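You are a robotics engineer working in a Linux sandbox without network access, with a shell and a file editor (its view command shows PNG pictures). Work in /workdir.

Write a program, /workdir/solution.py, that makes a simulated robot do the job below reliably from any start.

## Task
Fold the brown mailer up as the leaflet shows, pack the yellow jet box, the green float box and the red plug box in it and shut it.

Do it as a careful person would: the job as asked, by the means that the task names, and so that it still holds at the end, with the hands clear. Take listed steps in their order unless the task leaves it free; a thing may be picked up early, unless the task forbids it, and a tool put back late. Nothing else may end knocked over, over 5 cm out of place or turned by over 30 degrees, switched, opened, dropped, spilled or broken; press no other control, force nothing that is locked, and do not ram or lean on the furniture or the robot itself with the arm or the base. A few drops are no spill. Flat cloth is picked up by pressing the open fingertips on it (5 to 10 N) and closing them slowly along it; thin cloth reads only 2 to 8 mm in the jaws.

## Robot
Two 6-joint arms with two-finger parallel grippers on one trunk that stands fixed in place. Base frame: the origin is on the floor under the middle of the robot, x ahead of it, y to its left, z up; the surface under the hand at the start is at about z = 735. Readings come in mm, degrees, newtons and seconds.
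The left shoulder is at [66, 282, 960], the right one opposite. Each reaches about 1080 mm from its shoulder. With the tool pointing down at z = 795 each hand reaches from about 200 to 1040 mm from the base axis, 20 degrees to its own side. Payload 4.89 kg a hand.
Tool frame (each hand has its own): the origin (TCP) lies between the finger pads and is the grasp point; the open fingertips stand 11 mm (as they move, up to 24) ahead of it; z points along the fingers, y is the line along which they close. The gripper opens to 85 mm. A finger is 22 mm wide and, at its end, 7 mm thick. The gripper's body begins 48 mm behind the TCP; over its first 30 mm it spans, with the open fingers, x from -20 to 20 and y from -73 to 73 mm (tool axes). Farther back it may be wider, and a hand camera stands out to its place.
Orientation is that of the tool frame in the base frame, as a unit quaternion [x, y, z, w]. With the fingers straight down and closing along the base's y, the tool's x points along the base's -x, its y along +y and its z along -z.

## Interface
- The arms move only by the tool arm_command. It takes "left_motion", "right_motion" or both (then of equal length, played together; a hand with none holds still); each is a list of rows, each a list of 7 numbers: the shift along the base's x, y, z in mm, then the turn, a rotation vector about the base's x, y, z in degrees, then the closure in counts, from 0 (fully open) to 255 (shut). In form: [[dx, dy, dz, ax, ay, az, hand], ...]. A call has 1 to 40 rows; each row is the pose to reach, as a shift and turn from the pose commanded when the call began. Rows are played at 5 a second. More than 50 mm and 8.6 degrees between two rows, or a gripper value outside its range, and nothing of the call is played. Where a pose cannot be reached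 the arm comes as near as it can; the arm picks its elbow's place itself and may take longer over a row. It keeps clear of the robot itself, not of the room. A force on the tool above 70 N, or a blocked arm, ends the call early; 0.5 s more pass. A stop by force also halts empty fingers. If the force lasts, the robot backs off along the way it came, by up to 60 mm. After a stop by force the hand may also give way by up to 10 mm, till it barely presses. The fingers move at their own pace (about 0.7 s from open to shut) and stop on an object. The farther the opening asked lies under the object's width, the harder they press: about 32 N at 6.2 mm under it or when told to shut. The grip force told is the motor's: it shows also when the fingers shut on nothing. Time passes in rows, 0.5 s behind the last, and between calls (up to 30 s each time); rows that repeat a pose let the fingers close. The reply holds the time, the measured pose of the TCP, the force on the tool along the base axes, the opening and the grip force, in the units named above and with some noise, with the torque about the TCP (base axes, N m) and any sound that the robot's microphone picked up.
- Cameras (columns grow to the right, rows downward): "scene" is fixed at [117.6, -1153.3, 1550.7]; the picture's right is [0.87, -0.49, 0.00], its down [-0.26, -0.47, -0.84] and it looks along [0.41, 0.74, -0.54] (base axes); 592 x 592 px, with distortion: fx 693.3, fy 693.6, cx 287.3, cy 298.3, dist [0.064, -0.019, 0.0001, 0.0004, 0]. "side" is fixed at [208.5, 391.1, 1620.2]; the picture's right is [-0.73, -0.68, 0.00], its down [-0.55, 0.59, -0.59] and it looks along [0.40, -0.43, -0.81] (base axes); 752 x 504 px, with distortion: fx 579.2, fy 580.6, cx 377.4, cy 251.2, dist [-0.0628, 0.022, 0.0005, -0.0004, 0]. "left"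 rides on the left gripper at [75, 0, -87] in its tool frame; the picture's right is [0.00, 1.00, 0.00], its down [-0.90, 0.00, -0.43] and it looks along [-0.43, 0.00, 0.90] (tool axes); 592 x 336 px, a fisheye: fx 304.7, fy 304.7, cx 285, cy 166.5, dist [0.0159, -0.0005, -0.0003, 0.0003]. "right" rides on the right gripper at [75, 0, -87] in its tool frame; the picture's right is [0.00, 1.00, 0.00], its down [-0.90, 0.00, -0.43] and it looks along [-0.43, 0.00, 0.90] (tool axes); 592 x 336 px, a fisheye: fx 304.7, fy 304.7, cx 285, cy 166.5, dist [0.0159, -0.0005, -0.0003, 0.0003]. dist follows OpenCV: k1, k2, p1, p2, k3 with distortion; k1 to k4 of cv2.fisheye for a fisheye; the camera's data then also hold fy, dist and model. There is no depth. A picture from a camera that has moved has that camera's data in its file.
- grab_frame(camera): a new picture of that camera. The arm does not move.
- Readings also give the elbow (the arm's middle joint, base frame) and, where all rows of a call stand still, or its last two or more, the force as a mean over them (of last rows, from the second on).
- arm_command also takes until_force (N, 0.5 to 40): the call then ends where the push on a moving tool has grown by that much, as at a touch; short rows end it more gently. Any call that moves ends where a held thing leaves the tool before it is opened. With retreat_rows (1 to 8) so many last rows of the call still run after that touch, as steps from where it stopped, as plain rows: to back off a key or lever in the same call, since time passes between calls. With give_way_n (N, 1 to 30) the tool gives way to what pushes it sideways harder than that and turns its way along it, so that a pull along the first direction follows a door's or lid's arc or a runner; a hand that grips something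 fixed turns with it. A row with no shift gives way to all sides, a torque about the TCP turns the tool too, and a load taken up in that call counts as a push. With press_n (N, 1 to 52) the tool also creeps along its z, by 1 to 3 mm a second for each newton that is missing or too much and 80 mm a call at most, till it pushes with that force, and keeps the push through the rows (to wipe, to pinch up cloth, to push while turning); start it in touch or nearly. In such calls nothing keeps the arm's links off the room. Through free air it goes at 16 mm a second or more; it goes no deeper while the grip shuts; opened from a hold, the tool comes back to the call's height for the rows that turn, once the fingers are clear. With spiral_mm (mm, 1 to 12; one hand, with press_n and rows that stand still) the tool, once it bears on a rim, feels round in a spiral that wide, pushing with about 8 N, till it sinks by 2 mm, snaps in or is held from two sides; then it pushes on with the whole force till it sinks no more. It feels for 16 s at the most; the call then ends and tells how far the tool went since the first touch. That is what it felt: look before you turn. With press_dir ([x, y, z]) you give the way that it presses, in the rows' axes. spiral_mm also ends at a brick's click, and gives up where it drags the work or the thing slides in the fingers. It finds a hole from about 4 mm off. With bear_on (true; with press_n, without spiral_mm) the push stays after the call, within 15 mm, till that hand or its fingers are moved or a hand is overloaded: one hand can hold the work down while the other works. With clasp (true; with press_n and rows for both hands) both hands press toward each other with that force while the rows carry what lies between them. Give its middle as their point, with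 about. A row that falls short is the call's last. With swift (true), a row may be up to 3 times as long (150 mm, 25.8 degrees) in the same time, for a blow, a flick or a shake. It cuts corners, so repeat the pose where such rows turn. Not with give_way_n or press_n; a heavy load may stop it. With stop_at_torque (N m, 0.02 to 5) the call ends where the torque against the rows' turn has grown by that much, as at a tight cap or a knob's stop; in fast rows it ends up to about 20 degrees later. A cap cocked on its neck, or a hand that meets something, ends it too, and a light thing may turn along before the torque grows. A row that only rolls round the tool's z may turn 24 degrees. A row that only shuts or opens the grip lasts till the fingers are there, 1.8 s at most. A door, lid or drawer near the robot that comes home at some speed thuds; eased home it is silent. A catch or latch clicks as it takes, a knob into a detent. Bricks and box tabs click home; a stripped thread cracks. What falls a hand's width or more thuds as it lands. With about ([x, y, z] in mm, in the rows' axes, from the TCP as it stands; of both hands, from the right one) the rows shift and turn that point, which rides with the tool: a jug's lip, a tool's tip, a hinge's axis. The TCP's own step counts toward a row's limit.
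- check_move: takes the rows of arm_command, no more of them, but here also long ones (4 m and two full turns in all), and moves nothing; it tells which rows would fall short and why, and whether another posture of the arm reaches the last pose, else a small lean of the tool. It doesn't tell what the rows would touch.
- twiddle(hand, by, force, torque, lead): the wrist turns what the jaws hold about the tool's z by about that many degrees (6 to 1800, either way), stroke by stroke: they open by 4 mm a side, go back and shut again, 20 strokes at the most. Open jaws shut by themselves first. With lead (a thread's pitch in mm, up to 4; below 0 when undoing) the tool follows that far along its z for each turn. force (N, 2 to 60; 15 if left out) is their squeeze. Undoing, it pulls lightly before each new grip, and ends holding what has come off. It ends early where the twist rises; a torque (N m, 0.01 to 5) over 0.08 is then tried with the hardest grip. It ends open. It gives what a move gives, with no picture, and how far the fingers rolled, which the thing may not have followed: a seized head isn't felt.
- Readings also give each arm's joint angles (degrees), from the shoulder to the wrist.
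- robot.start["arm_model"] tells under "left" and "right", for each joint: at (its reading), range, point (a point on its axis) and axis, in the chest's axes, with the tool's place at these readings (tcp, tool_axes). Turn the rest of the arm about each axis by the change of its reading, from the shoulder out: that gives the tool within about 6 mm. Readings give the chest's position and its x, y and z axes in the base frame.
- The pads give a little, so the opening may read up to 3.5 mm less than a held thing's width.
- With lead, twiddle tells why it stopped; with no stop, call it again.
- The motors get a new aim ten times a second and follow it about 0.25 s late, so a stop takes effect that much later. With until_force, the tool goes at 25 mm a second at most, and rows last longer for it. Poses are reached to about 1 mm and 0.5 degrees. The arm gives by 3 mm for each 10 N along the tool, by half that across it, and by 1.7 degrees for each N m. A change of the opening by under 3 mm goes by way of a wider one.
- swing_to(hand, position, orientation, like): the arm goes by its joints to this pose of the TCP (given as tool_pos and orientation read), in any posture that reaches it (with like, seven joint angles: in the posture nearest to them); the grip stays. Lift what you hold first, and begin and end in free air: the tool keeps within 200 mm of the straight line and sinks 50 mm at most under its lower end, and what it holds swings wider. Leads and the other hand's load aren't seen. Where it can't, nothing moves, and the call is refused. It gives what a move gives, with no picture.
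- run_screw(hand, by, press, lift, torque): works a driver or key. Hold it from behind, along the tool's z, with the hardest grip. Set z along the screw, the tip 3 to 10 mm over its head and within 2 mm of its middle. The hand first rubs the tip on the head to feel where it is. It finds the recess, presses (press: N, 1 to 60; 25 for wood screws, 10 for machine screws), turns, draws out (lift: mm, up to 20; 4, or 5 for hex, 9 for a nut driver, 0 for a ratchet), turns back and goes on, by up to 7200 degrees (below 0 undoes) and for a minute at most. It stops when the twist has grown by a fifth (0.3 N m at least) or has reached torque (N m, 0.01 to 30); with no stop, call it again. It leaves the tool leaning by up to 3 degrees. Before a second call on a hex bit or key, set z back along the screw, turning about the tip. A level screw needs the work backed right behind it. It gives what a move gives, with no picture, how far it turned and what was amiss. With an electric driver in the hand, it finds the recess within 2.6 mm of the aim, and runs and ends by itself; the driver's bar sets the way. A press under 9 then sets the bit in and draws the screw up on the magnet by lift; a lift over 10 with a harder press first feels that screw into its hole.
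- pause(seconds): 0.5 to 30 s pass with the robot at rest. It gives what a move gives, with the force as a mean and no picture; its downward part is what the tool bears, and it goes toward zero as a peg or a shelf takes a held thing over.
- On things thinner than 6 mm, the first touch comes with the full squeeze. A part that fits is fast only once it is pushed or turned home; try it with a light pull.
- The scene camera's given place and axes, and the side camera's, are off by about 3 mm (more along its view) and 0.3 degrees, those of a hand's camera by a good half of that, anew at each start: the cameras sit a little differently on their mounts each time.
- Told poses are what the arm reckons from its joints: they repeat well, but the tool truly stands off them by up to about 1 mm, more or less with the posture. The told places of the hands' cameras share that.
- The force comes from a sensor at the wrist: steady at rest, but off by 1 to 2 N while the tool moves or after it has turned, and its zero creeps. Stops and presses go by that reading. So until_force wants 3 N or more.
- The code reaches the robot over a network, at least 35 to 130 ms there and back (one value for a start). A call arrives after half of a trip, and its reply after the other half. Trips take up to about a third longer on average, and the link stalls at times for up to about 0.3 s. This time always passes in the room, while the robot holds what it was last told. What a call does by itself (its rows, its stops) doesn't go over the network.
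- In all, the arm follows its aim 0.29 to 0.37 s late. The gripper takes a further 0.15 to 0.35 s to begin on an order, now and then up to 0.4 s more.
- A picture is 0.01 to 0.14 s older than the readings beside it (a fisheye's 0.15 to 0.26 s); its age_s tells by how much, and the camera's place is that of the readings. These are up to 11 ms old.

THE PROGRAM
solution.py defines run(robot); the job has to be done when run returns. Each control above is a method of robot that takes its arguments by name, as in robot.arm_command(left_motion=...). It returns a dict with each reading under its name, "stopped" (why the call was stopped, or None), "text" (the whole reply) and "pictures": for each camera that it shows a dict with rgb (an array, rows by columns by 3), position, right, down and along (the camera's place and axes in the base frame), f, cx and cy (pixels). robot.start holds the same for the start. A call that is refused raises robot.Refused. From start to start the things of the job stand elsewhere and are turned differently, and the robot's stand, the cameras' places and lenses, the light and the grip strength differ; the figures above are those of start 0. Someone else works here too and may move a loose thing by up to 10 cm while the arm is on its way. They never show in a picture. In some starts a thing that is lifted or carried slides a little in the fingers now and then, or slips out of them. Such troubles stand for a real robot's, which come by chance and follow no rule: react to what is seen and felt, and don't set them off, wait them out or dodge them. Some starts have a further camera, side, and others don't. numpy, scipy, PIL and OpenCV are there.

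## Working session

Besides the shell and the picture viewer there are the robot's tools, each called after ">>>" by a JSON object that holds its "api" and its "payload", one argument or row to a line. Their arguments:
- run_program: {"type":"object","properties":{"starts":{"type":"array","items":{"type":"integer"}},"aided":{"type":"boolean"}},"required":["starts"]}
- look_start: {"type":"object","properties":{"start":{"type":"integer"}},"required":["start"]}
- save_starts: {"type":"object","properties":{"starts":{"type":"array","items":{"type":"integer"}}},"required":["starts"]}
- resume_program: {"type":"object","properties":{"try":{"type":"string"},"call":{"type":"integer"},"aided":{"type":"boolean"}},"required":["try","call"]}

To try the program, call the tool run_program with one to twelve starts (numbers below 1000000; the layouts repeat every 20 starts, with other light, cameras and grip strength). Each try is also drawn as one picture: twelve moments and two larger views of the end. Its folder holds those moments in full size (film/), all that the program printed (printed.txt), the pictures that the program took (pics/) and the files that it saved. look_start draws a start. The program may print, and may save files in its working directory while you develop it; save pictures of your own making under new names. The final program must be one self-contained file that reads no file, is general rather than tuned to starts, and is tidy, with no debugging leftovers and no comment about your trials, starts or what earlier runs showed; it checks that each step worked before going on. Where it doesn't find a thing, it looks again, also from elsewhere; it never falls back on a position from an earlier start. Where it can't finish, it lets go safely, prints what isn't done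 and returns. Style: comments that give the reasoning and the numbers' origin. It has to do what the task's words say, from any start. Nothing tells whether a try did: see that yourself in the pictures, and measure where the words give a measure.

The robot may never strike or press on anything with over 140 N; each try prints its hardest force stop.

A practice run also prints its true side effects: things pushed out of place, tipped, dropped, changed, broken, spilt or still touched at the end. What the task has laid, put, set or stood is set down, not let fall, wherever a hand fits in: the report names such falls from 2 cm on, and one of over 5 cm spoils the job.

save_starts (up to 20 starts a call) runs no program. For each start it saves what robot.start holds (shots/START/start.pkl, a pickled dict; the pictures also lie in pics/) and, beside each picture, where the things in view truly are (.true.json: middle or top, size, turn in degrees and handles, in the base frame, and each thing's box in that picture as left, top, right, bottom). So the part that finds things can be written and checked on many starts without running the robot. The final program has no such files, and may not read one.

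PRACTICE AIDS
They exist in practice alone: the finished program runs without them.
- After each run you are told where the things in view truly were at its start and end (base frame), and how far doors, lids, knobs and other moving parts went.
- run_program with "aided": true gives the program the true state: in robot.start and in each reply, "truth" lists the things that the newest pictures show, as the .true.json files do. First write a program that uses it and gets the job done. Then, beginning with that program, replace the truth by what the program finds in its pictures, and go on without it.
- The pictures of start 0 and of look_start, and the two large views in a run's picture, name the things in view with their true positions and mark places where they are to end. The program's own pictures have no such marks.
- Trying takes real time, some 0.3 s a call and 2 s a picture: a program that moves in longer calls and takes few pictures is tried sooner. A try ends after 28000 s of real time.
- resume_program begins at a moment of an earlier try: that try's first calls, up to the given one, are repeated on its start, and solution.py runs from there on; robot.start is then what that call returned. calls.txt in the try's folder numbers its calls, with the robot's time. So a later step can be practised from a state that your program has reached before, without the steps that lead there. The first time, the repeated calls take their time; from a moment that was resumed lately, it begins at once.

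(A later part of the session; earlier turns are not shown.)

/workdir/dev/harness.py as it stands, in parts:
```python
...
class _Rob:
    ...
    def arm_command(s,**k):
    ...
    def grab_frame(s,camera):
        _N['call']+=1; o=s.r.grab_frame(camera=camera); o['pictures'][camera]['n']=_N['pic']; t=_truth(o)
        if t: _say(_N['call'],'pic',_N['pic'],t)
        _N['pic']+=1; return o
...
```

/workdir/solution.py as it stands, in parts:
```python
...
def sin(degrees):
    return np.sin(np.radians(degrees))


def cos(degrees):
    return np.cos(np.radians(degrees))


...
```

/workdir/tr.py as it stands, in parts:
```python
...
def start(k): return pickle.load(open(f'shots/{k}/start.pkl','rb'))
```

```bash
cd /workdir && sed -n 860,1300p solution.py
```

```text
def over_lid(b, hand):
    """A path from home round the wing to above the upright lid, the open jaws across it."""
    s = SIGN[hand]
    return [b.pose([u, s * v, w], tool(0, 0, -s * yaw), OPEN)
            for u, v, w, yaw in ((-10, 170, 240, 45), (40, 110, 255, 90), (64, 0, 250, 90))]


# ---------------------------------------------------------------- folding
# A crease keeps about 0.6 of what it was bent beyond 10 degrees, a little more if it is held
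# there. So what has to stand square by itself is bent to about 160 degrees.

def on_wall(end, angle, radius, v, behind=HALF):
    """A point behind the back (end = 1) or front (-1) wall raised by an angle."""
    return np.array([end * (BASE_U + radius * cos(angle) + behind * sin(angle)), v,
                     HALF + radius * sin(angle) - behind * cos(angle)])


def raise_back_wall(b):
    """No finger fits under flat card, but a pad pushed 4 mm against the tuck's edge lifts it by
    friction. The tuck is then pinched and draws lid and back wall up behind it, taut."""
    if b.state.get('back', 0) > 50:
        return
    if b.attempt:
        lay_ready(b)
    hand, hinge = b.near_hand(), BASE_U + WALL + LID
    s, b.holder = SIGN[hand], OTHER[hand]

    def finger(u, w, fwd=0, gap=76):        # the far one; leaning back lifts the near one off the card
        return b.pose([u, 0, w], tool(0, fwd, -s * 90), gap, pad(gap, s))

    def edge(angle, radius, fwd=-4.5, under=0):     # that finger at the edge of the tuck, raised by an angle
        return finger(hinge + radius * cos(angle) + 1.4 * sin(angle),
                      HALF + radius * sin(angle) - 1.4 * cos(angle) - under, fwd)

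    def held(angle, radius):                # the tuck pinched 33 mm from its crease, the wall at an angle
        tuck = np.interp(angle, [90, 140], [90, 125])
        return b.pose(on_wall(1, angle, radius, 0, 0) + 33 * np.array([cos(tuck), 0, sin(tuck)]),
                      tool(0, tuck - 90, -s * 90))

    pushed = TUCK - 4.3 - b.attempt / 3
    b.move({hand: [finger(290, 60, -4.5), finger(288, 8, -4.5), edge(0, 65)],
            b.holder: landing(b, [-24, -s * 35], tool(-s * 25, 42))})
    # The tip has to brush the table, or it rides up on the card; the arm may stand 1 mm high.
    b.move({hand: [edge(0, radius, under=1.3 + b.attempt / 3) for radius in (64, pushed)]}, pace=3)
    b.move({hand: [edge(a, pushed - a / 60) for a in range(5, 51, 5)]}, dwell=1)
    # Let down again, it stays about 20 degrees up, and the finger gets under it.
    b.move({hand: [edge(a, r) for a, r in ((42, 56), (34, 56), (26, 56), (20, 58), (18, 66))]})
    b.move({hand: [finger(286, 6), finger(277, 6)]
            + [edge(a, 56, 0, np.interp(a, [20, 90], [15, 24])) for a in range(30, 91, 10)]})
    # The jaws close in steps toward the far finger, which keeps the tuck upright.
    b.move({hand: [finger(hinge + HALF, 34.5, gap=gap) for gap in range(62, 13, -12)] + [held(0, WALL + LID)]})
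    b.pinch_card(hand, 'the tuck')
    # With 2 mm of slack the blank is not dragged. Bent to 135 degrees, the wall stays at about 70.
    b.move({hand: [held(a, WALL + LID - min(a / 45, 2)) for a in np.arange(7.5, 136, 7.5)]}, dwell=20)
    b.move({hand: [held(a, WALL + LID - 1) for a in range(127, 76, -7)]})
    b.move({hand: b.lifted(hand, 0, 50)}, dwell=2)
    b.move({each: b.lifted(each, 45) for each in HANDS})
    b.look({'back': 70, 'tuck': 10})
    b.require('back', 50, 110)


def front_push(b, angle, radius=None):
    """The shut fingers' far edge behind the front wall. Beyond 132 degrees the wall pushes back
    hard, so the aim goes deeper by what the arm gives."""
    s = -SIGN[b.holder]
    point = on_wall(-1, angle, radius or np.interp(angle, [-10, 60], [60, 54]),
                    s * np.interp(angle, [90, 120], [25, 0]))
    return b.pose(point - 0.35 * max(angle - 132, 0) * W,
                  tool(s * np.interp(angle, [20, 100], [0, 8]), np.interp(angle, [60, 130], [25, 10])),
                  at=(-11, 0, SHUT_TIP[2]))


def back_push(b, angle, radius=54):
    """The shut fingers behind the back wall, reaching in from the left under the lid's wing."""
    axes = tool(np.interp(angle, [92, 120], [48, 12]), np.interp(angle, [65, 95, 115, 146], [-38, -30, -24, 0]))
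    behind = HALF + tip_reach(axes, np.array([sin(angle), 0, -cos(angle)]))
    point = on_wall(1, angle, radius, np.interp(angle, [90, 122], [66, 0]), behind)
    return b.pose(point - 0.35 * max(angle - 132, 0) * W, axes)


def raise_front_wall(b):
    """The front wall overhangs the table, so a finger lifts it from below. It goes only to upright
    for now, since the other hand holds the base, and springs back to about 45 degrees."""
    b.holder = b.near_hand()
    hand, s = OTHER[b.holder], -SIGN[b.holder]
    b.move({hand: [b.pose([-145, s * 50, 100], tool(0, 25)), b.pose([-138, s * 25, -17], tool(0, 25)),
                   front_push(b, -14, 62)],
            b.holder: landing(b, [10, -s * 35], tool(-s * 35))})
    b.move({hand: [front_push(b, a) for a in range(0, 91, 10)]}, dwell=3)
    b.move({hand: [front_push(b, a) for a in range(80, 29, -10)] + [front_push(b, 30, 80)]})
    b.move({each: b.lifted(each, 55) for each in HANDS})
    b.look({'front': 45})
    b.require('front', 30, 110)


def square_wall(b, wall):
    """Bends the back or front wall far enough over that it springs back to upright."""
    if wall == 'back':
        push, first, b.holder = back_push, 62, RIGHT
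        way_in = [b.pose([20, 190, 100], tool(30)), b.pose([125, 175, 70], tool(48, -30)), back_push(b, 45, 65)]
        way_out = [b.pose([125, 90, 55], tool(48, -30)), b.pose([120, 175, 65], tool(40, -20))]
    else:
        push, first, b.holder = front_push, 26, b.near_hand()
        way_out = [b.pose([-120, -SIGN[b.holder] * 45, 100], tool(0, 18))]
        way_in = way_out + [front_push(b, 25, 75)]
    hand, most = OTHER[b.holder], 160 + min(2 * b.attempt, 5)
    b.move({hand: way_in, b.holder: hold_side_flap(b)})
    b.move({hand: [push(b, a) for a in range(first, 135, 6)]}, pace=20)
    b.move({hand: [push(b, a) for a in np.linspace(138, most, 16)]}, dwell=15)
    b.move({hand: [push(b, a) for a in range(most - 5, 69, -9)]}, pace=20)
    b.move({hand: way_out})
    lift_spread(b, b.holder)
    # Bent so far, the wall presses its ears on the side flaps, and they stay bent back.
    b.look({wall: 91, f'left {wall} ear': -35, f'right {wall} ear': -35})
    b.require(wall, 86 - 3 * b.attempt, 105)


def fold_ears(b, hand):
    """Sweeps one side's two ears in to 160 degrees. The shut fingers go low behind each and 38 mm
    out along its 50, where they bend the ear's crease rather than the wall's."""
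    s = SIGN[hand]

    def behind(end, angle, radius=38, w=14, clear=0):
        along = np.array([-end * sin(angle), s * cos(angle), 0])
        normal = np.array([end * cos(angle), s * sin(angle), 0])
        if end > 0:     # leaning out under the wing, and not back toward the leaflet
            axes = tool(s * np.interp(angle, [-50, 0, 60, 130], [42, 52, 52, 30]),
                        np.interp(angle, [-50, 20, 110], [-12, 0, 16]))
        else:
            axes = tool(s * np.interp(angle, [-50, 30], [5, 32]), np.interp(angle, [-20, 60, 140], [18, 8, 0]))
        return b.pose([end * BASE_U, s * EAR_V, w] + radius * along
                      + (HALF + tip_reach(axes, normal) + clear) * normal, axes)

    hold_front_wall(b, OTHER[hand])
    for end in (1, -1):
        axes = turn(W, -b.state['yaw']) @ behind(end, -50).axes
        b.move({hand: [b.pose([end * 105, s * 160, 75], axes), b.pose([end * 112, s * 105, 18], axes),
                       behind(end, -50, 40, clear=2)]})
        b.move({hand: [behind(end, a) for a in range(-32, 161, 16)]}, dwell=10)
        b.move({hand: [behind(end, a) for a in (140, 120, 100)]
                + [behind(end, 85, clear=3), behind(end, 80, w=30, clear=25),
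                   b.pose([end * 20, s * 170, 60], tool(s * 35))]})
    free_front_wall(b, OTHER[hand])
    b.look({f'{hand} back ear': 90, f'{hand} front ear': 90, 'back': 85})       # the sweep eases that wall out
    for ear in ('back ear', 'front ear'):
        b.require(f'{hand} {ear}', 55, 135)


def roll_side_wall(b, hand):
    """Lifts the side flap by its edge like the tuck, raises it against the ears, rolls its inner
    half over them between the jaws, and presses the tabs home with the palm."""
    s = SIGN[hand]

    def nail(v, w, lean=0, gap=0):      # the back of the inner finger's tip
        return b.pose([3, s * v, w], tool(s * lean), gap, (0, -s * (gap / 2 + 7), tip_ahead(gap)))

    def edge(angle, radius):            # that tip at the inner wall's edge, 66 mm from the wall's top
        return nail(RIDGE_V + radius * cos(angle) + 2.2 * sin(angle), HALF + radius * sin(angle) - 2.2 * cos(angle))

    def astride(w, lean, gap):          # the outer finger's pad keeps the outer wall upright
        return b.pose([3, s * 90.2, w], tool(s * lean), gap, pad(gap, s))

    def palm(w, gap, v=89.5, lean=0, fwd=34):       # tilted so that the palm meets the wall's top
        return b.pose([15, s * v, w], turn(U, -s * lean) @ tool(0, fwd), gap, pad(gap, s))

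    if hand in b.locked:
        return
    pushed, clicks = 61.5 - b.attempt / 2, b.arms.clicks
    hold_front_wall(b, OTHER[hand])
    # Pushed by 5 mm, lifted and let down, the edge stays high enough for the finger to get under.
    b.move({hand: [nail(232, 40), nail(229, 8), edge(0, 72)]})
    b.move({hand: edge(0, pushed)}, pace=3)
    b.move({hand: [edge(a, pushed) for a in range(6, 61, 6)]}, dwell=1)
    b.move({hand: [edge(a, 63) for a in (52, 44, 36, 28)] + [edge(22, 66), edge(20, 76)]})
    # From below, the finger follows the flap's arc up and over the rim while the jaws open round it.
    b.move({hand: [nail(*row) for row in (
        (228, 12, 30), (214, 11, 40), (202, 22, 42), (192, 40, 45), (180, 57, 48), (165, 73, 50, 15),
        (147, 86, 52, 30))]})
    b.move({hand: [nail(129, 95, 54, 45), nail(110, 100, 55, 60), nail(92, 101, 55, 62)]})
    # Astride the wall, the hand rights itself, and so the inner finger turns the inner wall down.
    b.move({hand: astride(42, 55, 62)}, pace=12)
    b.move({hand: [astride(50, 30, 52), astride(52, 10, 42)]}, swing=6)
    b.move({hand: [astride(42, 3, 38), astride(36, 0, 32)]}, pace=5, swing=4)
    # The jaws go down wide and shut on the way up; else they would jam the tabs on the floor.
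    b.move({hand: [palm(38, 36, 91.5), palm(22, 36, 93, -3)]}, pace=8)
    for gaps in ((32, 28, 24), (20, 16, 12.5)):
        b.move({hand: [palm(26.5 - gap / 8, gap, 88.5 + gap / 8, 1.5 - gap / 8) for gap in np.repeat(gaps, 2)]})
    # The double wall is nearly 10 mm thick. A hard squeeze (3 mm) brings the tabs over their slots;
    # only a light one (8.5 mm) lets them be pushed down.
    for w in (-3, -6, -9):      # about 38 to 52 N
        b.move({hand: [palm(25, 8.5), palm(19, 8.5)]}, pace=4)
        b.move({hand: b.lifted(hand, 0, 3)}, dwell=4)
        b.move({hand: [palm(19, 8.5)] * 3 + [palm(w, 8.5)]}, pace=4, dwell=6)
        b.move({hand: palm(11, 8.5)}, pace=6)
        if b.arms.clicks > clicks:
            b.locked.add(hand)
            break
        b.move({hand: [palm(11, 12.5)] * 3 + [palm(25, 12.5)]}, pace=4)
    b.move({hand: b.lifted(hand, 0, 24)}, dwell=2)
    if hand in b.locked:        # they click 1 mm short of home; a push on the inner edge seats them
        b.move({hand: [palm(w, 30, 108, -10) for w in (18, 0, 0, 0, 0, 0, 22)]}, pace=4)
    b.move({hand: [palm(40, 24, 97), palm(100, 24, 97, fwd=10)]})
    free_front_wall(b, OTHER[hand])
    b.look({f'{hand} {part}': 90 for part in ('outer', 'top', 'inner')})
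    if hand not in b.locked:
        raise Setback('its tabs did not click')
    b.require(f'{hand} outer', 80, 100)


def slot(b, name):
    """Side by side the three boxes would leave the fingers no room. So the yellow one goes on the side
    it comes from, the green one on top of it and the red one on the other side. Each lies as far out
    as the gripper's knuckles allow, which leaves a finger's room between them, and the walls free for
    the wings and the tuck."""
    s = SIGN[hand_for(b, YELLOW)] if name == YELLOW else np.copysign(1, b.packed[YELLOW])
    v = s * {YELLOW: 18, GREEN: 27, RED: -31}[name]
    stacked = name == GREEN and abs(b.packed[YELLOW] - v) < 40
    return 3, v, CARD + stacked * ITEMS[YELLOW][2]


def carry_in(b, hand, name):
    """The box travels low and round the lid's wing. It is high only briefly, over the wall, so
    that it has not far to fall if it slips."""
    s, (u, v), place = SIGN[hand], b.beside_mailer(name), slot(b, name)
    round_wing = u, s * max(abs(v), 225)
    b.move({hand: b.pose([*round_wing, 185], tool(), OPEN)})
    item = pick(b, hand, name)
    over_wall = [carrying(b, name, point) for point in (
        (0, s * 215, 35), (-5, s * 190, RIM + 15), (-5, place[1], RIM + 15), (*place[:2], RIM + 10))]
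    b.move({hand: [carrying(b, name, [0, 0, 35], item), carrying(b, name, [*round_wing, 35]), *over_wall,
                   carrying(b, name, [*place[:2], 48], pace=15)]}, pace=30, laden=True)
    if not set_down(b, hand, name, place):
        b.move({hand: over_wall[::-1]}, pace=30, laden=True)
        raise Setback(f'the {name} does not go down into the mailer')
    b.packed[name] = place[1]
    b.move({hand: b.pose([-30, place[1], 115], tool(), b.arms.aim[hand].gap)})


def spot_from_above(b, hand, name):
    """Brings the camera over a small box, where the height it lies at no longer shifts its v."""
    s = SIGN[hand]
    b.move({OTHER[hand]: b.pose([-10, -s * 260, 185], tool(-s * 25), OPEN)})
    for _ in range(4):
        b.spot(name, b.views_from({hand: b.pose([-10, b.beside_mailer(name)[1], 135], tool(), OPEN)}))
    return b.beside_mailer(name)


def push_clear(b, hand, u):
    """Pushes a box that has fallen onto or beside a side wall out to where the jaws have room. The
    other hand meanwhile slides the mailer 40 mm away, so that the fingers get down behind the box."""
    s, other = SIGN[hand], OTHER[hand]
    b.move({hand: b.home(hand)})
    hold_front_wall(b, other)
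    pressing, light = b.lifted(other, 0), b.lifted(other, 4)
    b.move({other: [light, light._replace(place=light.place - turn(W, b.state['yaw']) @ V * s * 40)]}, pace=10)
    above, *sweep = (b.pose([min(u, -10), s * v, w], tool(0, 0, -s * 90), 30)       # the knuckles clear the lid
                     for v, w in ((5, 115), (5, RIM + 6), (75, RIM + 6), (75, 6), (170, 6), (160, 6)))
    b.move({hand: above})
    b.move({hand: sweep}, pace=5, until_force=10)
    b.move({hand: b.lifted(hand, 90)})
    b.move({other: [light, pressing]}, pace=10)
    free_front_wall(b, other)


def draw_inward(b, hand):
    """A fingertip on a box that has slipped in beside a side wall draws it out of the wing's way,
    pressing with about 5 N. One that stands on edge is drawn by its height, so that it lies down."""
    s = SIGN[hand]
    above, below = (b.pose([-8, s * 61, w], tool(0, 0, -s * 90)) for w in (100, 0))     # clear of wall and lid
    b.move({hand: above})
    b.move({hand: below}, pace=5, until_force=4)
    hold_ridge(b, OTHER[hand])
    pressing = b.lifted(hand, -2)
    inward = turn(W, b.state['yaw']) @ V * -s * np.clip(pressing.place[2] - below.place[2], 35, 60)
    b.move({hand: [pressing, pressing._replace(place=pressing.place + inward)]}, pace=4, until_force=20)
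    b.move({hand: b.lifted(hand, 90)}, pace=25)
    lift_spread(b, OTHER[hand])


def pack(b, name):
    """Goes on until the box is seen to lie in the mailer."""
    for tries in range(7):
        if not b.spot(name, b.views):
            seen = b.spot(name, scan_table(b))
            b.let_go()
            b.look({})
            if not seen:
                raise Setback(f'the {name} was not found')
        hand, (u, v) = hand_for(b, name), b.beside_mailer(name)
        if name in b.packed and abs(u) < BASE_U and abs(v) < BASE_V:
            return
        if abs(u) < 100 and abs(v) < 220:       # the blank lay here, so the box has slipped or been moved
            u, v = spot_from_above(b, hand, name)
        if abs(u) > 75 or abs(v) > 168:         # the open gripper has room beside the wall
            carry_in(b, hand, name)
        elif abs(v) > 72:
            push_clear(b, hand, u)
        elif abs(v) + ITEMS[name][1] / 2 > WING_V - 12 and tries < 3:       # v is known to about 10 mm
            draw_inward(b, hand)
        else:                                   # it has slipped into the mailer and may stay so
            b.packed[name] = v
            b.look({})
            return
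        b.look({})
    raise Setback(f'the {name} is still not in the mailer')


def fold_wing(b, hand):
    """Sweeps a wing in while the other hand pinches the lid, which would else fold instead."""
    s, other = SIGN[hand], OTHER[hand]

    def behind(angle, radius=42, clear=0, w=122):       # halfway up the lid, where the wing is widest
        along, normal = np.array([-sin(angle), s * cos(angle), 0]), np.array([cos(angle), s * sin(angle), 0])
        axes = tool(s * np.interp(angle, [0, 90, 150], [50, 45, 25]), np.interp(angle, [0, 60, 150], [0, 5, 38]))
        return b.pose([61, s * WING_V, w] + radius * along + (HALF + tip_reach(axes, normal) + clear) * normal, axes)

    b.holder, way_in, most = other, over_lid(b, other), 162 + min(3 * b.attempt, 6)
    b.move({other: way_in + [b.pose([64, 0, 164], tool(0, 0, s * 90), OPEN, pace=25)]})
    b.pinch_card(other, 'the lid')
    b.move({hand: [behind(0, 100, 18, 140), behind(0, 42, 18)]})
    b.move({hand: [behind(a) for a in (15, 30, 45)]}, pace=15)
    b.move({hand: [behind(a) for a in (*range(60, 136, 15), 145, most - 5, most)]}, dwell=15)
    b.move({hand: [behind(a) for a in (145, 130, 115, 100)] + [behind(85, clear=3), behind(80, clear=35, w=130)]})
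    b.move({other: b.lifted(other, 0, 60)})
    b.move({other: way_in[::-1], hand: b.home(hand)})
    b.look({f'{hand} wing': 90})
    b.require(f'{hand} wing', 80, 115)


LID_HINGE = np.array([59, 0, 66.3])     # the ears let the back wall lean out by about 5 degrees


def lid_open(b):
    """The lid's angle above level."""
    return 180 - b.state['back'] - b.state['lid']


def on_tuck(lid, fold, radius):
    """A point of the tuck, with the lid `lid` degrees open and the tuck folded by `fold`."""
    return (LID_HINGE + LID * np.array([-cos(lid), 0, sin(lid)])
            + radius * np.array([-cos(lid - fold), 0, sin(lid - fold)]))


def fold_tuck(b):
    """Twists the pinched tuck over, the lid leaning back to spare the wrist. It is left short of
    square on purpose: its spring against the front wall is what keeps the lid shut."""
    hand = b.near_hand()
    s = SIGN[hand]

    def held(lid, fold, gap=0, radius=33):
        return b.pose(on_tuck(lid, fold, radius), tool(0, 90 - lid + fold, -s * 90), gap)

    hold_ridge(b, OTHER[hand])
    b.move({hand: over_lid(b, hand) + [held(lid_open(b), b.state['tuck'], OPEN)._replace(pace=25)]})
    b.pinch_card(hand, 'the tuck')
    # The rows are (lid, fold). Bent to 122 degrees, the tuck stays at about 67.
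    b.move({hand: [held(*row) for row in np.linspace((97, 16), (142, 122), 11)]}, dwell=12)
    b.move({hand: [held(*row) for row in np.linspace((135, 112), (105, 72), 5)]})
    b.move({hand: held(105, 72, 40)})
    b.move({hand: [held(105, 72, 40, 100), b.pose([-10, s * 170, 225], tool(s * 10, 20, -s * 30), 40)]})
    lift_spread(b, OTHER[hand])
    b.look({'lid': -18, 'tuck': 67})
    b.require('tuck', 50, 100)


def shut_lid(b):
    """The open jaws straddle lid and tuck like a V, which holds the tuck curled in past the front
    wall while the lid swings down. Then one finger presses the lid flat."""
    hand, start, tuck = b.near_hand(), lid_open(b), b.state['tuck']
    s = SIGN[hand]

    def astride(down, fold, gap=38, above=0):       # the near finger on the tuck; down runs from 0 to 90
        lid = np.interp(down, [0, 76, 90], [start, 36, 22])     # at 36 degrees the tuck nears the rim
        fwd = np.clip(57 - lid, above / 2.5 - 18, 22)
        # The jaws, the lid and the tuck form a triangle, which tells where the near finger bears.
        to_lid, to_tuck = max(90 - lid - fwd, 0), 90 - fold + lid + fwd
        radius = 32 if to_tuck > 60 else min(32, gap * cos(to_lid) / sin(to_lid + to_tuck) - 2)
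        point = on_tuck(lid, fold, radius) + (HALF + above) * np.array([sin(lid - fold), 0, cos(lid - fold)])
        return b.pose(point, tool(0, fwd, -s * 90), gap, pad(gap, -s))

    def press(lid, fwd=0, gap=80):      # the far finger on the lid, the near one outside the front wall
        return b.pose(LID_HINGE + [-66 * cos(lid), 0, 66 * sin(lid) + HALF], tool(0, fwd, -s * 90), gap, pad(gap, s))

    hold_ridge(b, OTHER[hand])
    b.move({hand: over_lid(b, hand)[:2]})
    if start > 36:      # curled to 114 degrees, the tuck's edge passes well inside the front wall
        b.move({hand: [astride(0, tuck, 56, above) for above in (50, 25)]})
        b.move({hand: [astride(0, tuck, 56, 4)]
                + [astride(*row) for row in np.linspace((0, tuck, 56), (6, 104, 56), 4)[1:]]}, pace=8)
        b.move({hand: [astride(*row) for row in (
            (12, 108, 50), (15, 108, 50), (18, 110, 44), (21, 110, 44), (24, 112), (27, 112))]})
        b.move({hand: [astride(down, 114) for down in (*range(34, 77, 7), 82, 86, 90)]}, pace=10)
        b.move({hand: [press(21, 18, 48), press(20, 14, 58), press(19, 9, 69), press(18, 5)]}, dwell=3)
    else:               # the tuck is in already
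        b.move({hand: [press(60), press(40), press(25)]})
    b.move({hand: [press(lid) for lid in (15, 10, 5, 0, -4)]}, dwell=10)
    b.move({hand: b.lifted(hand, 60)}, pace=10)
    lift_spread(b, OTHER[hand])
    b.look({'lid': 90, 'tuck': 90})
    if lid_open(b) < 20:        # from above, the side walls hide a lid that stands a little ajar
        b.look({}, {each: b.pose([0, way * 210, 70], tool(way * 55), 40) for each, way in SIGN.items()})
        b.move({each: b.home(each) for each in HANDS})
    if lid_open(b) > 5:
        raise Setback(f'it stands {lid_open(b):.0f} degrees open')
    b.require('tuck', 78, 125)      # outside the front wall it would stand off at about 67


STEPS = [
    ('lay the blank ready', lay_ready),
    ('raise the back wall', raise_back_wall),
    ('raise the front wall', raise_front_wall),
    *((f'square the {wall} wall', partial(square_wall, wall=wall)) for wall in ('back', 'front')),
    *((f'fold the {hand} ears in', partial(fold_ears, hand=hand)) for hand in (LEFT, RIGHT)),
    *((f'lock the {hand} side wall', partial(roll_side_wall, hand=hand)) for hand in (RIGHT, LEFT)),
    *((f'pack the {name}', partial(pack, name=name)) for name in ITEMS),
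    *((f'fold the {hand} wing', partial(fold_wing, hand=hand)) for hand in (RIGHT, LEFT)),
    ('fold the tuck', fold_tuck),
    ('shut the lid', shut_lid)]


def run(robot):
    """Takes the steps in order. After a setback the hands let go, look again and repeat the step."""
    b = Bench(robot)
    for index, (name, step) in enumerate(STEPS):
        for b.attempt in range(6):
            try:
                if b.attempt:
                    b.let_go()
                if b.attempt and index:
                    b.look({crease: b.state.get(crease, 0) for crease in CREASES})
                step(b)
                break
            except Setback as setback:
                print(f'Could not {name}: {setback}')
        else:
            with suppress(Setback):
                b.let_go()
            print('Not done:', ', '.join(name for name, _ in STEPS[index:]))
            return
    print('The mailer is folded, packed and shut.')
```

```bash
cd /workdir && cat build.sh; cat dev/short.py; ls dev; sed -n 150,200p runs/062_start5016/calls.txt | cut -c1-200; cat runs/062_start5016/printed.txt; cat runs/062_start5019/printed.txt
```

```text
# build.sh            -> clean solution.py ;  build.sh "cfg python" -> with harness
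cat src/1_core.py src/2_vision.py src/3_job.py src/4_run.py > solution.py
if [ -n "$1" ]; then printf '\n_RESUME=None;_LAST=99;_ABORT=1;_SKIP=()\n%s\n' "$1" >> solution.py; cat dev/harness.py $2 >> solution.py; fi
python3 -m py_compile solution.py && wc -l solution.py
_ac=_Rob.arm_command
def _ac2(s,**k):
    _N['k']=_N.get('k',0)+1
    if _N['k']>_CALLS: raise SystemExit(0)
    return _ac(s,**k)
_ac2.__code__=_ac2.__code__.replace(co_name='arm_command'); _Rob.arm_command=_ac2
drop.py
e1.py
e10.py
e2.py
e3.py
e4.py
e5.py
e6.py
e7.py
e8.py
e9.py
geo.py
harness.py
lib0.py
lib1.py
once.py
short.py
steps.py
steps_v1.py
x.py
150 317.5 s arm_command
151 318.4 s arm_command
152 319.7 s arm_command
153 320.8 s arm_command
154 324.3 s arm_command
155 324.4 s grab_frame
156 324.5 s grab_frame
157 328.6 s arm_command
158 329.9 s arm_command
159 331.0 s arm_command
160 332.9 s arm_command
161 334.4 s arm_command
162 337.3 s arm_command
163 339.2 s arm_command
164 342.1 s arm_command
165 343.4 s arm_command
166 345.0 s arm_command
167 347.5 s arm_command
168 349.7 s arm_command
169 352.0 s arm_command
170 353.9 s arm_command
171 356.4 s arm_command
172 358.3 s arm_command
173 360.6 s arm_command
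174 364.7 s arm_command
175 365.9 s arm_command
176 368.0 s arm_command
177 369.3 s arm_command
178 372.0 s arm_command
179 376.3 s arm_command
180 377.6 s arm_command
181 379.7 s arm_command
182 381.0 s arm_command
183 383.9 s arm_command
184 387.8 s arm_command
185 389.2 s arm_command
186 391.4 s arm_command
187 393.0 s arm_command
188 394.7 s arm_command
189 395.6 s arm_command
190 397.1 s arm_command
191 398.2 s arm_command
192 401.7 s arm_command
193 401.8 s grab_frame
194 401.9 s grab_frame
195 403.6 s arm_command
196 405.0 s arm_command
197 406.1 s arm_command
198 407.4 s arm_command
199 408.9 s arm_command
200 410.0 s arm_command
Could not lock the left side wall: its tabs did not click
Could not lock the left side wall: its tabs did not click
Could not lock the left side wall: its tabs did not click
The mailer is folded, packed and shut.
Could not lock the left side wall: its tabs did not click
The mailer is folded, packed and shut.
```

```bash
cd /workdir && cat dev/harness.py 2>/dev/null | head -150; tail -20 runs/063_start5016/log.txt | cut -c1-260
```

```text
# ---------------- dev harness
import sys as _sys, pickle as _pk, time as _tm
_F=open('log.txt','w'); _N={'call':0,'pic':0,'look':0}; _T={}; _OLD={}; _B=[]; _T0=_tm.time(); _LOOKS=[]
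def _say(*a): print(*a,file=_F,flush=True)
def _short(n):
    w=n.split(); return {'front':'F','back':'B','lid':'Lid','tuck':'T'}[n] if len(w)==1 else w[0][0].upper()+''.join(x[0] for x in w[1:])
def _truth(o):
    for t in o.get('truth',[]):
        n=t['name']
        if 'now' in t: _T[n[13:].replace('wall top','top').replace(' wall','').replace('lid wing','wing').replace(' flap','')]=t['now']
        elif n=='brown mailer': _T.update(x=t['centre'][0],y=t['centre'][1],yaw=wrap(t['yaw']+90),tilt=t['tilt'])
        elif n in ITEMS: _T[n]=(*t['centre'],t['yaw'],t['tilt'])
    ch={k:v for k,v in _T.items() if (v!=_OLD.get(k) if k in ITEMS else abs(v-_OLD.get(k,0))>(1.5 if k in PANELS else .8))}; _OLD.update(ch)
    return ' '.join(f'{k[:3]}={[round(x) for x in v]}'.replace(' ','') if k in ITEMS else f'{_short(k) if k in PANELS else k}={v:.0f}' for k,v in ch.items())
def _where():
    f=_sys._getframe(2)
    while f.f_code.co_name in('_send','move','pinch','view','views_from','<listcomp>','arm_command','grab_frame'): f=f.f_back
    return f'{f.f_code.co_name[:12]}+{f.f_lineno-f.f_code.co_firstlineno}'
class _Rob:
    def __init__(s,r): s.r=r; s.Refused=r.Refused; s.start=r.start
    def arm_command(s,**k):
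        _N['call']+=1; o=s.r.arm_command(**k); b=_B[0]; t=f"{_N['call']} {_where()} t={o['t']:.0f}"; st=b.state or frame(0,0); A=turn(W,st['yaw'])
        for h in HANDS:
            if h+'_motion' not in k and not o['stopped']: continue
            p=np.array(o[h+'_tool_pos']); z=Rotation.from_quat(o[h+'_orientation']).as_matrix()[:,2]; aim=b.arms.aim[h].place+k.get(h+'_motion',[[0,0,0]])[-1][:3]
            t+=f" |{h[0]}{np.round((p+24*z-to_base(st,[0,0,0]))@A).astype(int).tolist()} e{np.round((p-aim)@A,1).tolist()} F{np.round(np.array(o[h+'_wrist_force'])@A).astype(int).tolist()} o{o[h+'_opening']}".replace(', ',',')
        if o['stopped']: t+=' STOP:'+str(o['stopped'])[:70]
        for ln in o['text'].split('\n'):
            if not ln.startswith(('t:','left_','right_','chest','stopped','stops so far','left joints allow','right joints allow')): t+=' TXT:'+ln[:150]
        _say(t,_truth(o)); return o
    def grab_frame(s,camera):
        _N['call']+=1; o=s.r.grab_frame(camera=camera); o['pictures'][camera]['n']=_N['pic']; t=_truth(o)
        if t: _say(_N['call'],'pic',_N['pic'],t)
        _N['pic']+=1; return o
    def __getattr__(s,n):
        def f(**k): _N['call']+=1; o=getattr(s.r,n)(**k); _say(_N['call'],n,_truth(o)); return o
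        return f
def _rec(kind,views,**k):
    _LOOKS.append(dict(kind=kind,pics=[v.picture.get('n') for v in views],truth=dict(_T),colours=_B[0].colours,**k)); _pk.dump(_LOOKS,open('looks.pkl','wb'))
def _report(views,st):
    e=' '.join(f"{k}{wrap(st[k]-_T[k]):+.1f}" if k in _T else f'{k}={st[k]:.1f}' for k in('x','y','yaw'))
    e+=' '+' '.join(f"{_short(k)}={st[k]:.0f}"+(f"/{_T[k]:.0f}" if k in _T else '') for k in PANELS if k in st and abs(st[k]-_T.get(k,0))>(4 if _T else 8))
    _say('LOOK',[v.picture.get('n') for v in views],e,f'misfit={misfit(views,st):.3f}')
_fm=fit_mailer
def fit_mailer(views,state,expected,*a,**k):
    st=_fm(views,state,expected,*a,**k); _rec('look',views,state=dict(state),expected=expected,result=st); _report(views,st); return st
_fo=fit_outline
def fit_outline(views,state,doubt,*a,**k):
    st=_fo(views,state,doubt,*a,**k); who=_sys._getframe(1).f_code.co_name
    if who in('survey','lay_ready','calibrate','locate_blank'):
        _rec(who,views,state=dict(state),doubt=doubt,result=st); _report(views,st)
        if who=='calibrate': _say('MOUNT',[[round(st[h,k],2) for k in range(6)] for h in HANDS])
    return st
_fi=fit_item
def fit_item(view,state,name,near,*a,**k):
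    r=_fi(view,state,name,near,*a,**k); _rec('item',[view],state=dict(state),name=name,near=near,result=r); t=_T.get(name)
    _say('ITEM',view.picture.get('n'),name[:3],r if r is None or t is None else np.round([r[0]-t[0],r[1]-t[1],wrap(r[2]-t[3],180)],1)); return r
_init=Bench.__init__
def _binit(b,robot):
    _B.append(b)
    if _RESUME: robot.start={**robot.start,'pictures':{}}
    _init(b,robot)
    if _RESUME:
        d=_pk.load(open(f'/workdir/runs/{_RESUME[0]}/step{_RESUME[1]}.pkl','rb')); _N['call']=d.pop('call')
        b.arms.aim.update({h:Pose(*p) for h,p in d.pop('aim').items()}); _T.update(d.pop('truth')); d['views']=[View(c,p,d['colours'][c]) for c,p in d['views']]; b.__dict__.update(d); b.packed=b.packed or {}
Bench.__init__=_binit
def _wrap(i,name,step):
    def f(b):
        if _RESUME and i<_RESUME[1] or i in _SKIP: return
        if i>_LAST: raise SystemExit(0)
        _say(f"STEP {i} {name} try {b.attempt} call {_N['call']} real {_tm.time()-_T0:.0f}")
        if not b.attempt:
            d={k:v for k,v in b.__dict__.items() if k not in('robot','arms','move','attempt')}
            _pk.dump(dict(d,views=[(v.camera,v.picture) for v in b.views],call=_N['call'],aim={h:tuple(p) for h,p in b.arms.aim.items()},truth=dict(_T)),open(f'step{i}.pkl','wb'))
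        try: step(b)
        except Setback as e:
            _say('SETBACK',name,e); _N['sb']=_N.get('sb',0)+1
            if _N['sb']>=_ABORT: print('ABORT',name,e); b.robot.grab_frame(camera='scene'); raise SystemExit(0)
            raise
    return name,f
STEPS=[_wrap(i,*x) for i,x in enumerate(STEPS)]
_run=run
def run(robot): _truth(robot.start); _run(_Rob(robot))
STEP 8 lock the left side wall try 0 call 190 real 570
191 hold_front_w+3 t=328 |r[-54,-48,42] e[0.0,-0.3,-0.5] F[2,3,-6] o29.9 F=90 B=85
192 pinch_card+2 t=330 |r[-54,-48,42] e[0.2,-0.4,-0.0] F[1,3,-7] o2.9 y=154
193 hold_front_w+6 t=331 |r[-53,-48,42] e[0.5,-0.3,3.6] F[0,2,3] o2.9 
194 roll_side_wa+22 t=333 |l[3,236,-1] e[-0.2,0.0,0.1] F[0,1,-1] o0.0 
195 roll_side_wa+23 t=334 |l[4,227,0] e[0.8,2.0,0.6] F[-1,8,0] o0.0 y=153
196 roll_side_wa+24 t=337 |l[4,197,55] e[0.7,1.0,1.4] F[-1,5,4] o0.0 y=152 Li=30 Lt=27
197 roll_side_wa+25 t=339 |l[2,236,25] e[-0.6,-0.1,-0.4] F[-1,1,0] o0.0 y=153 Li=11 Lt=10
198 roll_side_wa+27 t=342 |l[3,160,69] e[0.3,-0.1,0.5] F[0,3,0] o29.9 x=571 Li=23 Lt=22 Lo=38
```

```bash
cd /workdir && ls runs/062_start5016 runs/062_start5016/film; ls runs/062_start5016/pics | head -150 | tr '\n' ' '; cat > dev/probe.py <<'EOF'
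def run(robot):
    print('\n'.join(l for l in robot.start['text'].splitlines() if l.startswith(('t:','left_tool','left_ori','left_wrist_f','right_tool','right_wrist_f','right_open'))))
    for cam in ('scene','left','right'):
        o = robot.grab_frame(camera=cam)
    print([(t['name'][13:], t['now']) for t in o.get('truth', []) if 'now' in t and 'left' in t['name']], [(t['centre'], t['yaw'], t['tilt']) for t in o.get('truth', []) if t['name']=='brown mailer'])
EOF
cp dev/probe.py solution.py
```

```text
runs/062_start5016:
calls.txt
film
film.png
pics
printed.txt
solution.py
step8.pkl

runs/062_start5016/film:
00_0s.png
01_36s.png
02_63s.png
03_108s.png
04_161s.png
05_205s.png
06_288s.png
07_356s.png
08_492s.png
09_678s.png
10_752s.png
11_864s.png
000_left.json 000_left.png 000_right.json 000_right.png 000_scene.json 000_scene.png 000_side.json 000_side.png 003_left.json 003_left.png 004_right.json 004_right.png 007_left.json 007_left.png 008_right.json 008_right.png 012_left.json 012_left.png 017_left.json 017_left.png 030_right.json 030_right.png 034_right.json 034_right.png 046_left.json 046_left.png 047_right.json 047_right.png 054_left.json 054_left.png 055_right.json 055_right.png 062_left.json 062_left.png 063_right.json 063_right.png 065_left.json 065_left.png 066_right.json 066_right.png 069_left.json 069_left.png 070_right.json 070_right.png 072_left.json 072_left.png 073_right.json 073_right.png 091_left.json 091_left.png 092_right.json 092_right.png 099_left.json 099_left.png 100_right.json 100_right.png 111_left.json 111_left.png 112_right.json 112_right.png 122_left.json 122_left.png 123_right.json 123_right.png 140_left.json 140_left.png 141_right.json 141_right.png 157_left.json 157_left.png 158_right.json 158_right.png 189_left.json 189_left.png 190_right.json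 190_right.png 231_left.json 231_left.png 232_right.json 232_right.png 241_left.json 241_left.png 242_right.json 242_right.png 283_left.json 283_left.png 284_right.json 284_right.png 293_left.json 293_left.png 294_right.json 294_right.png 334_left.json 334_left.png 335_right.json 335_right.png 344_left.json 344_left.png 345_right.json 345_right.png 380_left.json 380_left.png 381_right.json 381_right.png 384_left.json 384_left.png 388_left.json 388_left.png 398_left.json 398_left.png 399_right.json 399_right.png 402_left.json 402_left.png 406_left.json 406_left.png 416_left.json 416_left.png 417_right.json 417_right.png 420_right.json 420_right.png 424_right.json 424_right.png 433_left.json 433_left.png 434_right.json 434_right.png 445_left.json 445_left.png 446_right.json 446_right.png 457_left.json 457_left.png 458_right.json 458_right.png 468_left.json 468_left.png 469_right.json 469_right.png 482_left.json 482_left.png 483_right.json 483_right.png 485_left.json 485_left.png 486_right.json 486_right.png 
```

>>> {"api": "resume_program", "payload": {
  "try": "062_start5016",
  "call": 161,
  "aided": true
}}

```text
start 5016: the program ran to its end; ended at 335 s after 3 calls; force stops 0; side effects: parts mailer front is still touched; parts mailer left inner is still touched; picture: runs/064_start5016/film.png
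truly, at the start (base frame, mm): brown mailer middle [649.0, 125.0, 736.0], turned -82.0 degrees; yellow jet box middle [675.0, 502.0, 743.0], turned 157.0 degrees; brown mailer inside top [653.0, 125.0, 738.0], turned -82.0 degrees; green float box middle [550.0, 420.0, 747.0], turned -153.0 degrees; red plug box middle [565.0, -117.0, 746.0], turned -165.0 degrees; brown mailer right wall top middle [670.0, -31.0, 736.0], turned to 0.0 degrees (shut 90.0, open 0.0); brown mailer right inner wall middle [675.0, -65.0, 736.0], turned to 0.0 degrees (shut 90.0, open 0.0); brown mailer right outer wall middle [665.0, 5.0, 736.0], turned to -0.0 degrees (shut 90.0, open 0.0); brown mailer right front ear middle [579.0, 6.0, 736.0], turned to -0.0 degrees (shut 90.0, open 0.0); brown mailer right back ear middle [748.0, 29.0, 736.0], turned to 0.0 degrees (shut 90.0, open 0.0); brown mailer front wall middle [564.0, 113.0, 736.0], turned to 0.0 degrees (shut 90.0, open 0.0); brown mailer back wall middle [735.0, 137.0, 736.0], turned to -0.0 degrees (shut 90.0, open 0.0); brown mailer right lid wing middle [833.0, 48.0, 736.0], turned to 0.0 degrees (shut 90.0, open 0.0); brown mailer left inner wall middle [623.0, 315.0, 736.0], turned to 0.0 degrees (shut 90.0, open 0.0); mailer leaflet middle [845.0, -286.0, 868.0], turned -88.0 degrees; brown mailer lid middle [819.0, 148.0, 736.0], turned to -0.0 degrees (shut 90.0, open 0.0)
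truly, at the end (base frame, mm): brown mailer middle [570.0, 154.0, 736.0], turned -85.0 degrees; yellow jet box middle [675.0, 502.0, 743.0], turned 157.0 degrees; brown mailer inside top [574.0, 154.0, 738.0], turned -85.0 degrees; green float box middle [555.0, 525.0, 747.0], turned 180.0 degrees; red plug box middle [556.0, -225.0, 746.0], turned -180.0 degrees; brown mailer left inner wall middle [552.0, 345.0, 736.0], turned to 0.7 degrees (shut 90.0, open 0.0); brown mailer front wall middle [516.0, 149.0, 769.0], turned to 89.7 degrees (shut 90.0, open 0.0); brown mailer right wall top middle [578.0, 69.0, 801.0], turned to 93.0 degrees (shut 90.0, open 0.0); brown mailer right inner wall middle [578.0, 73.0, 769.0], turned to 86.4 degrees (shut 90.0, open 0.0); brown mailer right outer wall middle [579.0, 66.0, 769.0], turned to 89.6 degrees (shut 90.0, open 0.0); brown mailer left wall top middle [556.0, 310.0, 737.0], turned to -0.8 degrees (shut 90.0, open 0.0); brown mailer right back ear middle [611.0, 72.0, 770.0], turned to 89.4 degrees (shut 90.0, open 0.0); brown mailer left outer wall middle [559.0, 274.0, 737.0], turned to 0.1 degrees (shut 90.0, open 0.0); brown mailer back wall middle [627.0, 159.0, 769.0], turned to 84.9 degrees (shut 90.0, open 0.0); brown mailer right lid wing middle [643.0, 59.0, 854.0], turned to 0.1 degrees (shut 90.0, open 0.0); brown mailer lid middle [634.0, 160.0, 854.0], turned to 0.6 degrees (shut 90.0, open 0.0)
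truly, parts that move: brown mailer right wall top turns from 90 (shut) to 0 (open) degrees: 0 at the start, 0 to 93 on the way, 93 at the end; brown mailer right inner wall turns from 90 (shut) to 0 (open) degrees: 0 at the start, 0 to 86.4 on the way, 86.4 at the end; brown mailer right outer wall turns from 90 (shut) to 0 (open) degrees: -0 at the start, -0 to 89.6 on the way, 89.6 at the end; brown mailer right front ear turns from 90 (shut) to 0 (open) degrees: -0 at the start, -0 to -0 on the way, -0 at the end; brown mailer right back ear turns from 90 (shut) to 0 (open) degrees: 0 at the start, 0 to 89.4 on the way, 89.4 at the end; brown mailer front wall turns from 90 (shut) to 0 (open) degrees: 0 at the start, 0 to 89.7 on the way, 89.7 at the end; brown mailer back wall turns from 90 (shut) to 0 (open) degrees: -0 at the start, -0 to 84.9 on the way, 84.9 at the end; brown mailer right lid wing turns from 90 (shut) to 0 (open) degrees: 0 at the start, 0 to 0.1 on the way, 0.1 at the end
t: 334.4
left_tool_pos: [551.6, 379.0, 760.4]
left_orientation: [-0.046, 0.999, 0.003, 0.0]
left_wrist_force: [-1.2, 4.1, 4.4]
right_tool_pos: [521.2, 96.3, 800.9]
right_wrist_force: [0.7, 1.8, 1.5]
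right_opening: 2.9
[('left inner wall', 0.7), ('left wall top', -0.8), ('left outer wall', 0.1)] [([570.0, 154.0, 736.0], -85.0, 0)]
```

>>> {"api": "resume_program", "payload": {
  "try": "062_start5016",
  "call": 160,
  "aided": true
}}

```text
start 5016: the program ran to its end; ended at 333 s after 3 calls; force stops 0; side effects: parts mailer front is still touched; picture: runs/065_start5016/film.png
truly, at the start (base frame, mm): brown mailer middle [649.0, 125.0, 736.0], turned -82.0 degrees; yellow jet box middle [675.0, 502.0, 743.0], turned 157.0 degrees; brown mailer inside top [653.0, 125.0, 738.0], turned -82.0 degrees; green float box middle [550.0, 420.0, 747.0], turned -153.0 degrees; red plug box middle [565.0, -117.0, 746.0], turned -165.0 degrees; brown mailer right wall top middle [670.0, -31.0, 736.0], turned to 0.0 degrees (shut 90.0, open 0.0); brown mailer right inner wall middle [675.0, -65.0, 736.0], turned to 0.0 degrees (shut 90.0, open 0.0); brown mailer right outer wall middle [665.0, 5.0, 736.0], turned to -0.0 degrees (shut 90.0, open 0.0); brown mailer right front ear middle [579.0, 6.0, 736.0], turned to -0.0 degrees (shut 90.0, open 0.0); brown mailer right back ear middle [748.0, 29.0, 736.0], turned to 0.0 degrees (shut 90.0, open 0.0); brown mailer front wall middle [564.0, 113.0, 736.0], turned to 0.0 degrees (shut 90.0, open 0.0); brown mailer back wall middle [735.0, 137.0, 736.0], turned to -0.0 degrees (shut 90.0, open 0.0); brown mailer right lid wing middle [833.0, 48.0, 736.0], turned to 0.0 degrees (shut 90.0, open 0.0); brown mailer left inner wall middle [623.0, 315.0, 736.0], turned to 0.0 degrees (shut 90.0, open 0.0); mailer leaflet middle [845.0, -286.0, 868.0], turned -88.0 degrees; brown mailer lid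 middle [819.0, 148.0, 736.0], turned to -0.0 degrees (shut 90.0, open 0.0)
truly, at the end (base frame, mm): brown mailer middle [570.0, 154.0, 736.0], turned -85.0 degrees; yellow jet box middle [675.0, 502.0, 743.0], turned 157.0 degrees; brown mailer inside top [574.0, 154.0, 738.0], turned -85.0 degrees; green float box middle [555.0, 525.0, 747.0], turned 180.0 degrees; red plug box middle [556.0, -225.0, 746.0], turned -180.0 degrees; brown mailer left inner wall middle [552.0, 345.0, 737.0], turned to 0.7 degrees (shut 90.0, open 0.0); brown mailer front wall middle [516.0, 149.0, 769.0], turned to 89.7 degrees (shut 90.0, open 0.0); brown mailer right wall top middle [578.0, 69.0, 801.0], turned to 93.0 degrees (shut 90.0, open 0.0); brown mailer right inner wall middle [578.0, 73.0, 769.0], turned to 86.4 degrees (shut 90.0, open 0.0); brown mailer right outer wall middle [579.0, 66.0, 769.0], turned to 89.6 degrees (shut 90.0, open 0.0); brown mailer left wall top middle [556.0, 310.0, 737.0], turned to -0.8 degrees (shut 90.0, open 0.0); brown mailer left outer wall middle [559.0, 274.0, 737.0], turned to 0.2 degrees (shut 90.0, open 0.0); brown mailer back wall middle [627.0, 159.0, 769.0], turned to 84.9 degrees (shut 90.0, open 0.0); brown mailer right lid wing middle [643.0, 59.0, 854.0], turned to 0.1 degrees (shut 90.0, open 0.0); brown mailer lid middle [634.0, 160.0, 854.0], turned to 0.6 degrees (shut 90.0, open 0.0); brown mailer left front ear middle [532.0, 237.0, 768.0], turned to 87.6 degrees (shut 90.0, open 0.0)
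truly, parts that move: brown mailer right wall top turns from 90 (shut) to 0 (open) degrees: 0 at the start, 0 to 93 on the way, 93 at the end; brown mailer right inner wall turns from 90 (shut) to 0 (open) degrees: 0 at the start, 0 to 86.4 on the way, 86.4 at the end; brown mailer right outer wall turns from 90 (shut) to 0 (open) degrees: -0 at the start, -0 to 89.6 on the way, 89.6 at the end; brown mailer right front ear turns from 90 (shut) to 0 (open) degrees: -0 at the start, -0 to -0 on the way, -0 at the end; brown mailer right back ear turns from 90 (shut) to 0 (open) degrees: 0 at the start, 0 to 89.4 on the way, 89.4 at the end; brown mailer front wall turns from 90 (shut) to 0 (open) degrees: 0 at the start, 0 to 89.7 on the way, 89.7 at the end; brown mailer back wall turns from 90 (shut) to 0 (open) degrees: -0 at the start, -0 to 84.9 on the way, 84.9 at the end; brown mailer right lid wing turns from 90 (shut) to 0 (open) degrees: 0 at the start, 0 to 0.1 on the way, 0.1 at the end
t: 332.9
left_tool_pos: [550.1, 388.3, 758.8]
left_orientation: [-0.046, 0.999, 0.001, -0.002]
left_wrist_force: [-0.7, 0.6, -0.7]
right_tool_pos: [521.1, 96.3, 800.9]
right_wrist_force: [0.4, 2.7, 1.9]
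right_opening: 2.9
[('left inner wall', 0.7), ('left wall top', -0.8), ('left outer wall', 0.2), ('left front ear', 87.6)] [([570.0, 154.0, 736.0], -85.0, 0)]
```

```bash
cd /workdir && cat > dev/probe2.py <<'EOF'
import numpy as np
def run(robot):
    a=np.radians(5.3); V=np.array([-np.sin(a),np.cos(a),0]); W=np.array([0,0,1.])
    p0=np.array(robot.start['left_tool_pos']); cur=np.zeros(3)
    def go(pts,tag,dwell=0):
        nonlocal cur
        rows=[list(V*v+W*w-cur)+[0,0,0,255] for v,w in pts]; rows+=rows[-1:]*dwell
        o=robot.arm_command(left_motion=rows); cur=V*pts[-1][0]+W*pts[-1][1]
        d=np.array(o['left_tool_pos'])-p0; F=np.array(o['left_wrist_force'])
        if tag: print(tag,'at',round(d@V,1),round(d[2],1),'e',round((d-cur)@V,1),round((d-cur)[2],1),'F',round(F@V,1),F[2],[t['now'] for n in('left inner wall','left wall top') for t in o.get('truth',[]) if t['name'].endswith(n)])
    for under in (0,-0.5,0.5,1.0,1.5,2.0,0,1.3):
        go([(0,-under)],f'under {under} down')
        go([(-10.5*k/4,-under) for k in range(1,5)],'   push')
        if under!=1.3: go([(-5,-under),(0,-under),(0,0)],None)
    def edge(ang,r): t=np.radians(ang); return (r*np.cos(t)+2.2*np.sin(t)-72, r*np.sin(t)-2.2*np.cos(t)+2.2)
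    go([edge(x,61.5) for x in range(6,61,6)],'lift',1)
    go([edge(x,63) for x in (52,44,36,28)]+[edge(22,66),edge(20,76)],'down')
EOF
cp dev/probe2.py solution.py
```

```text
(no output)
```

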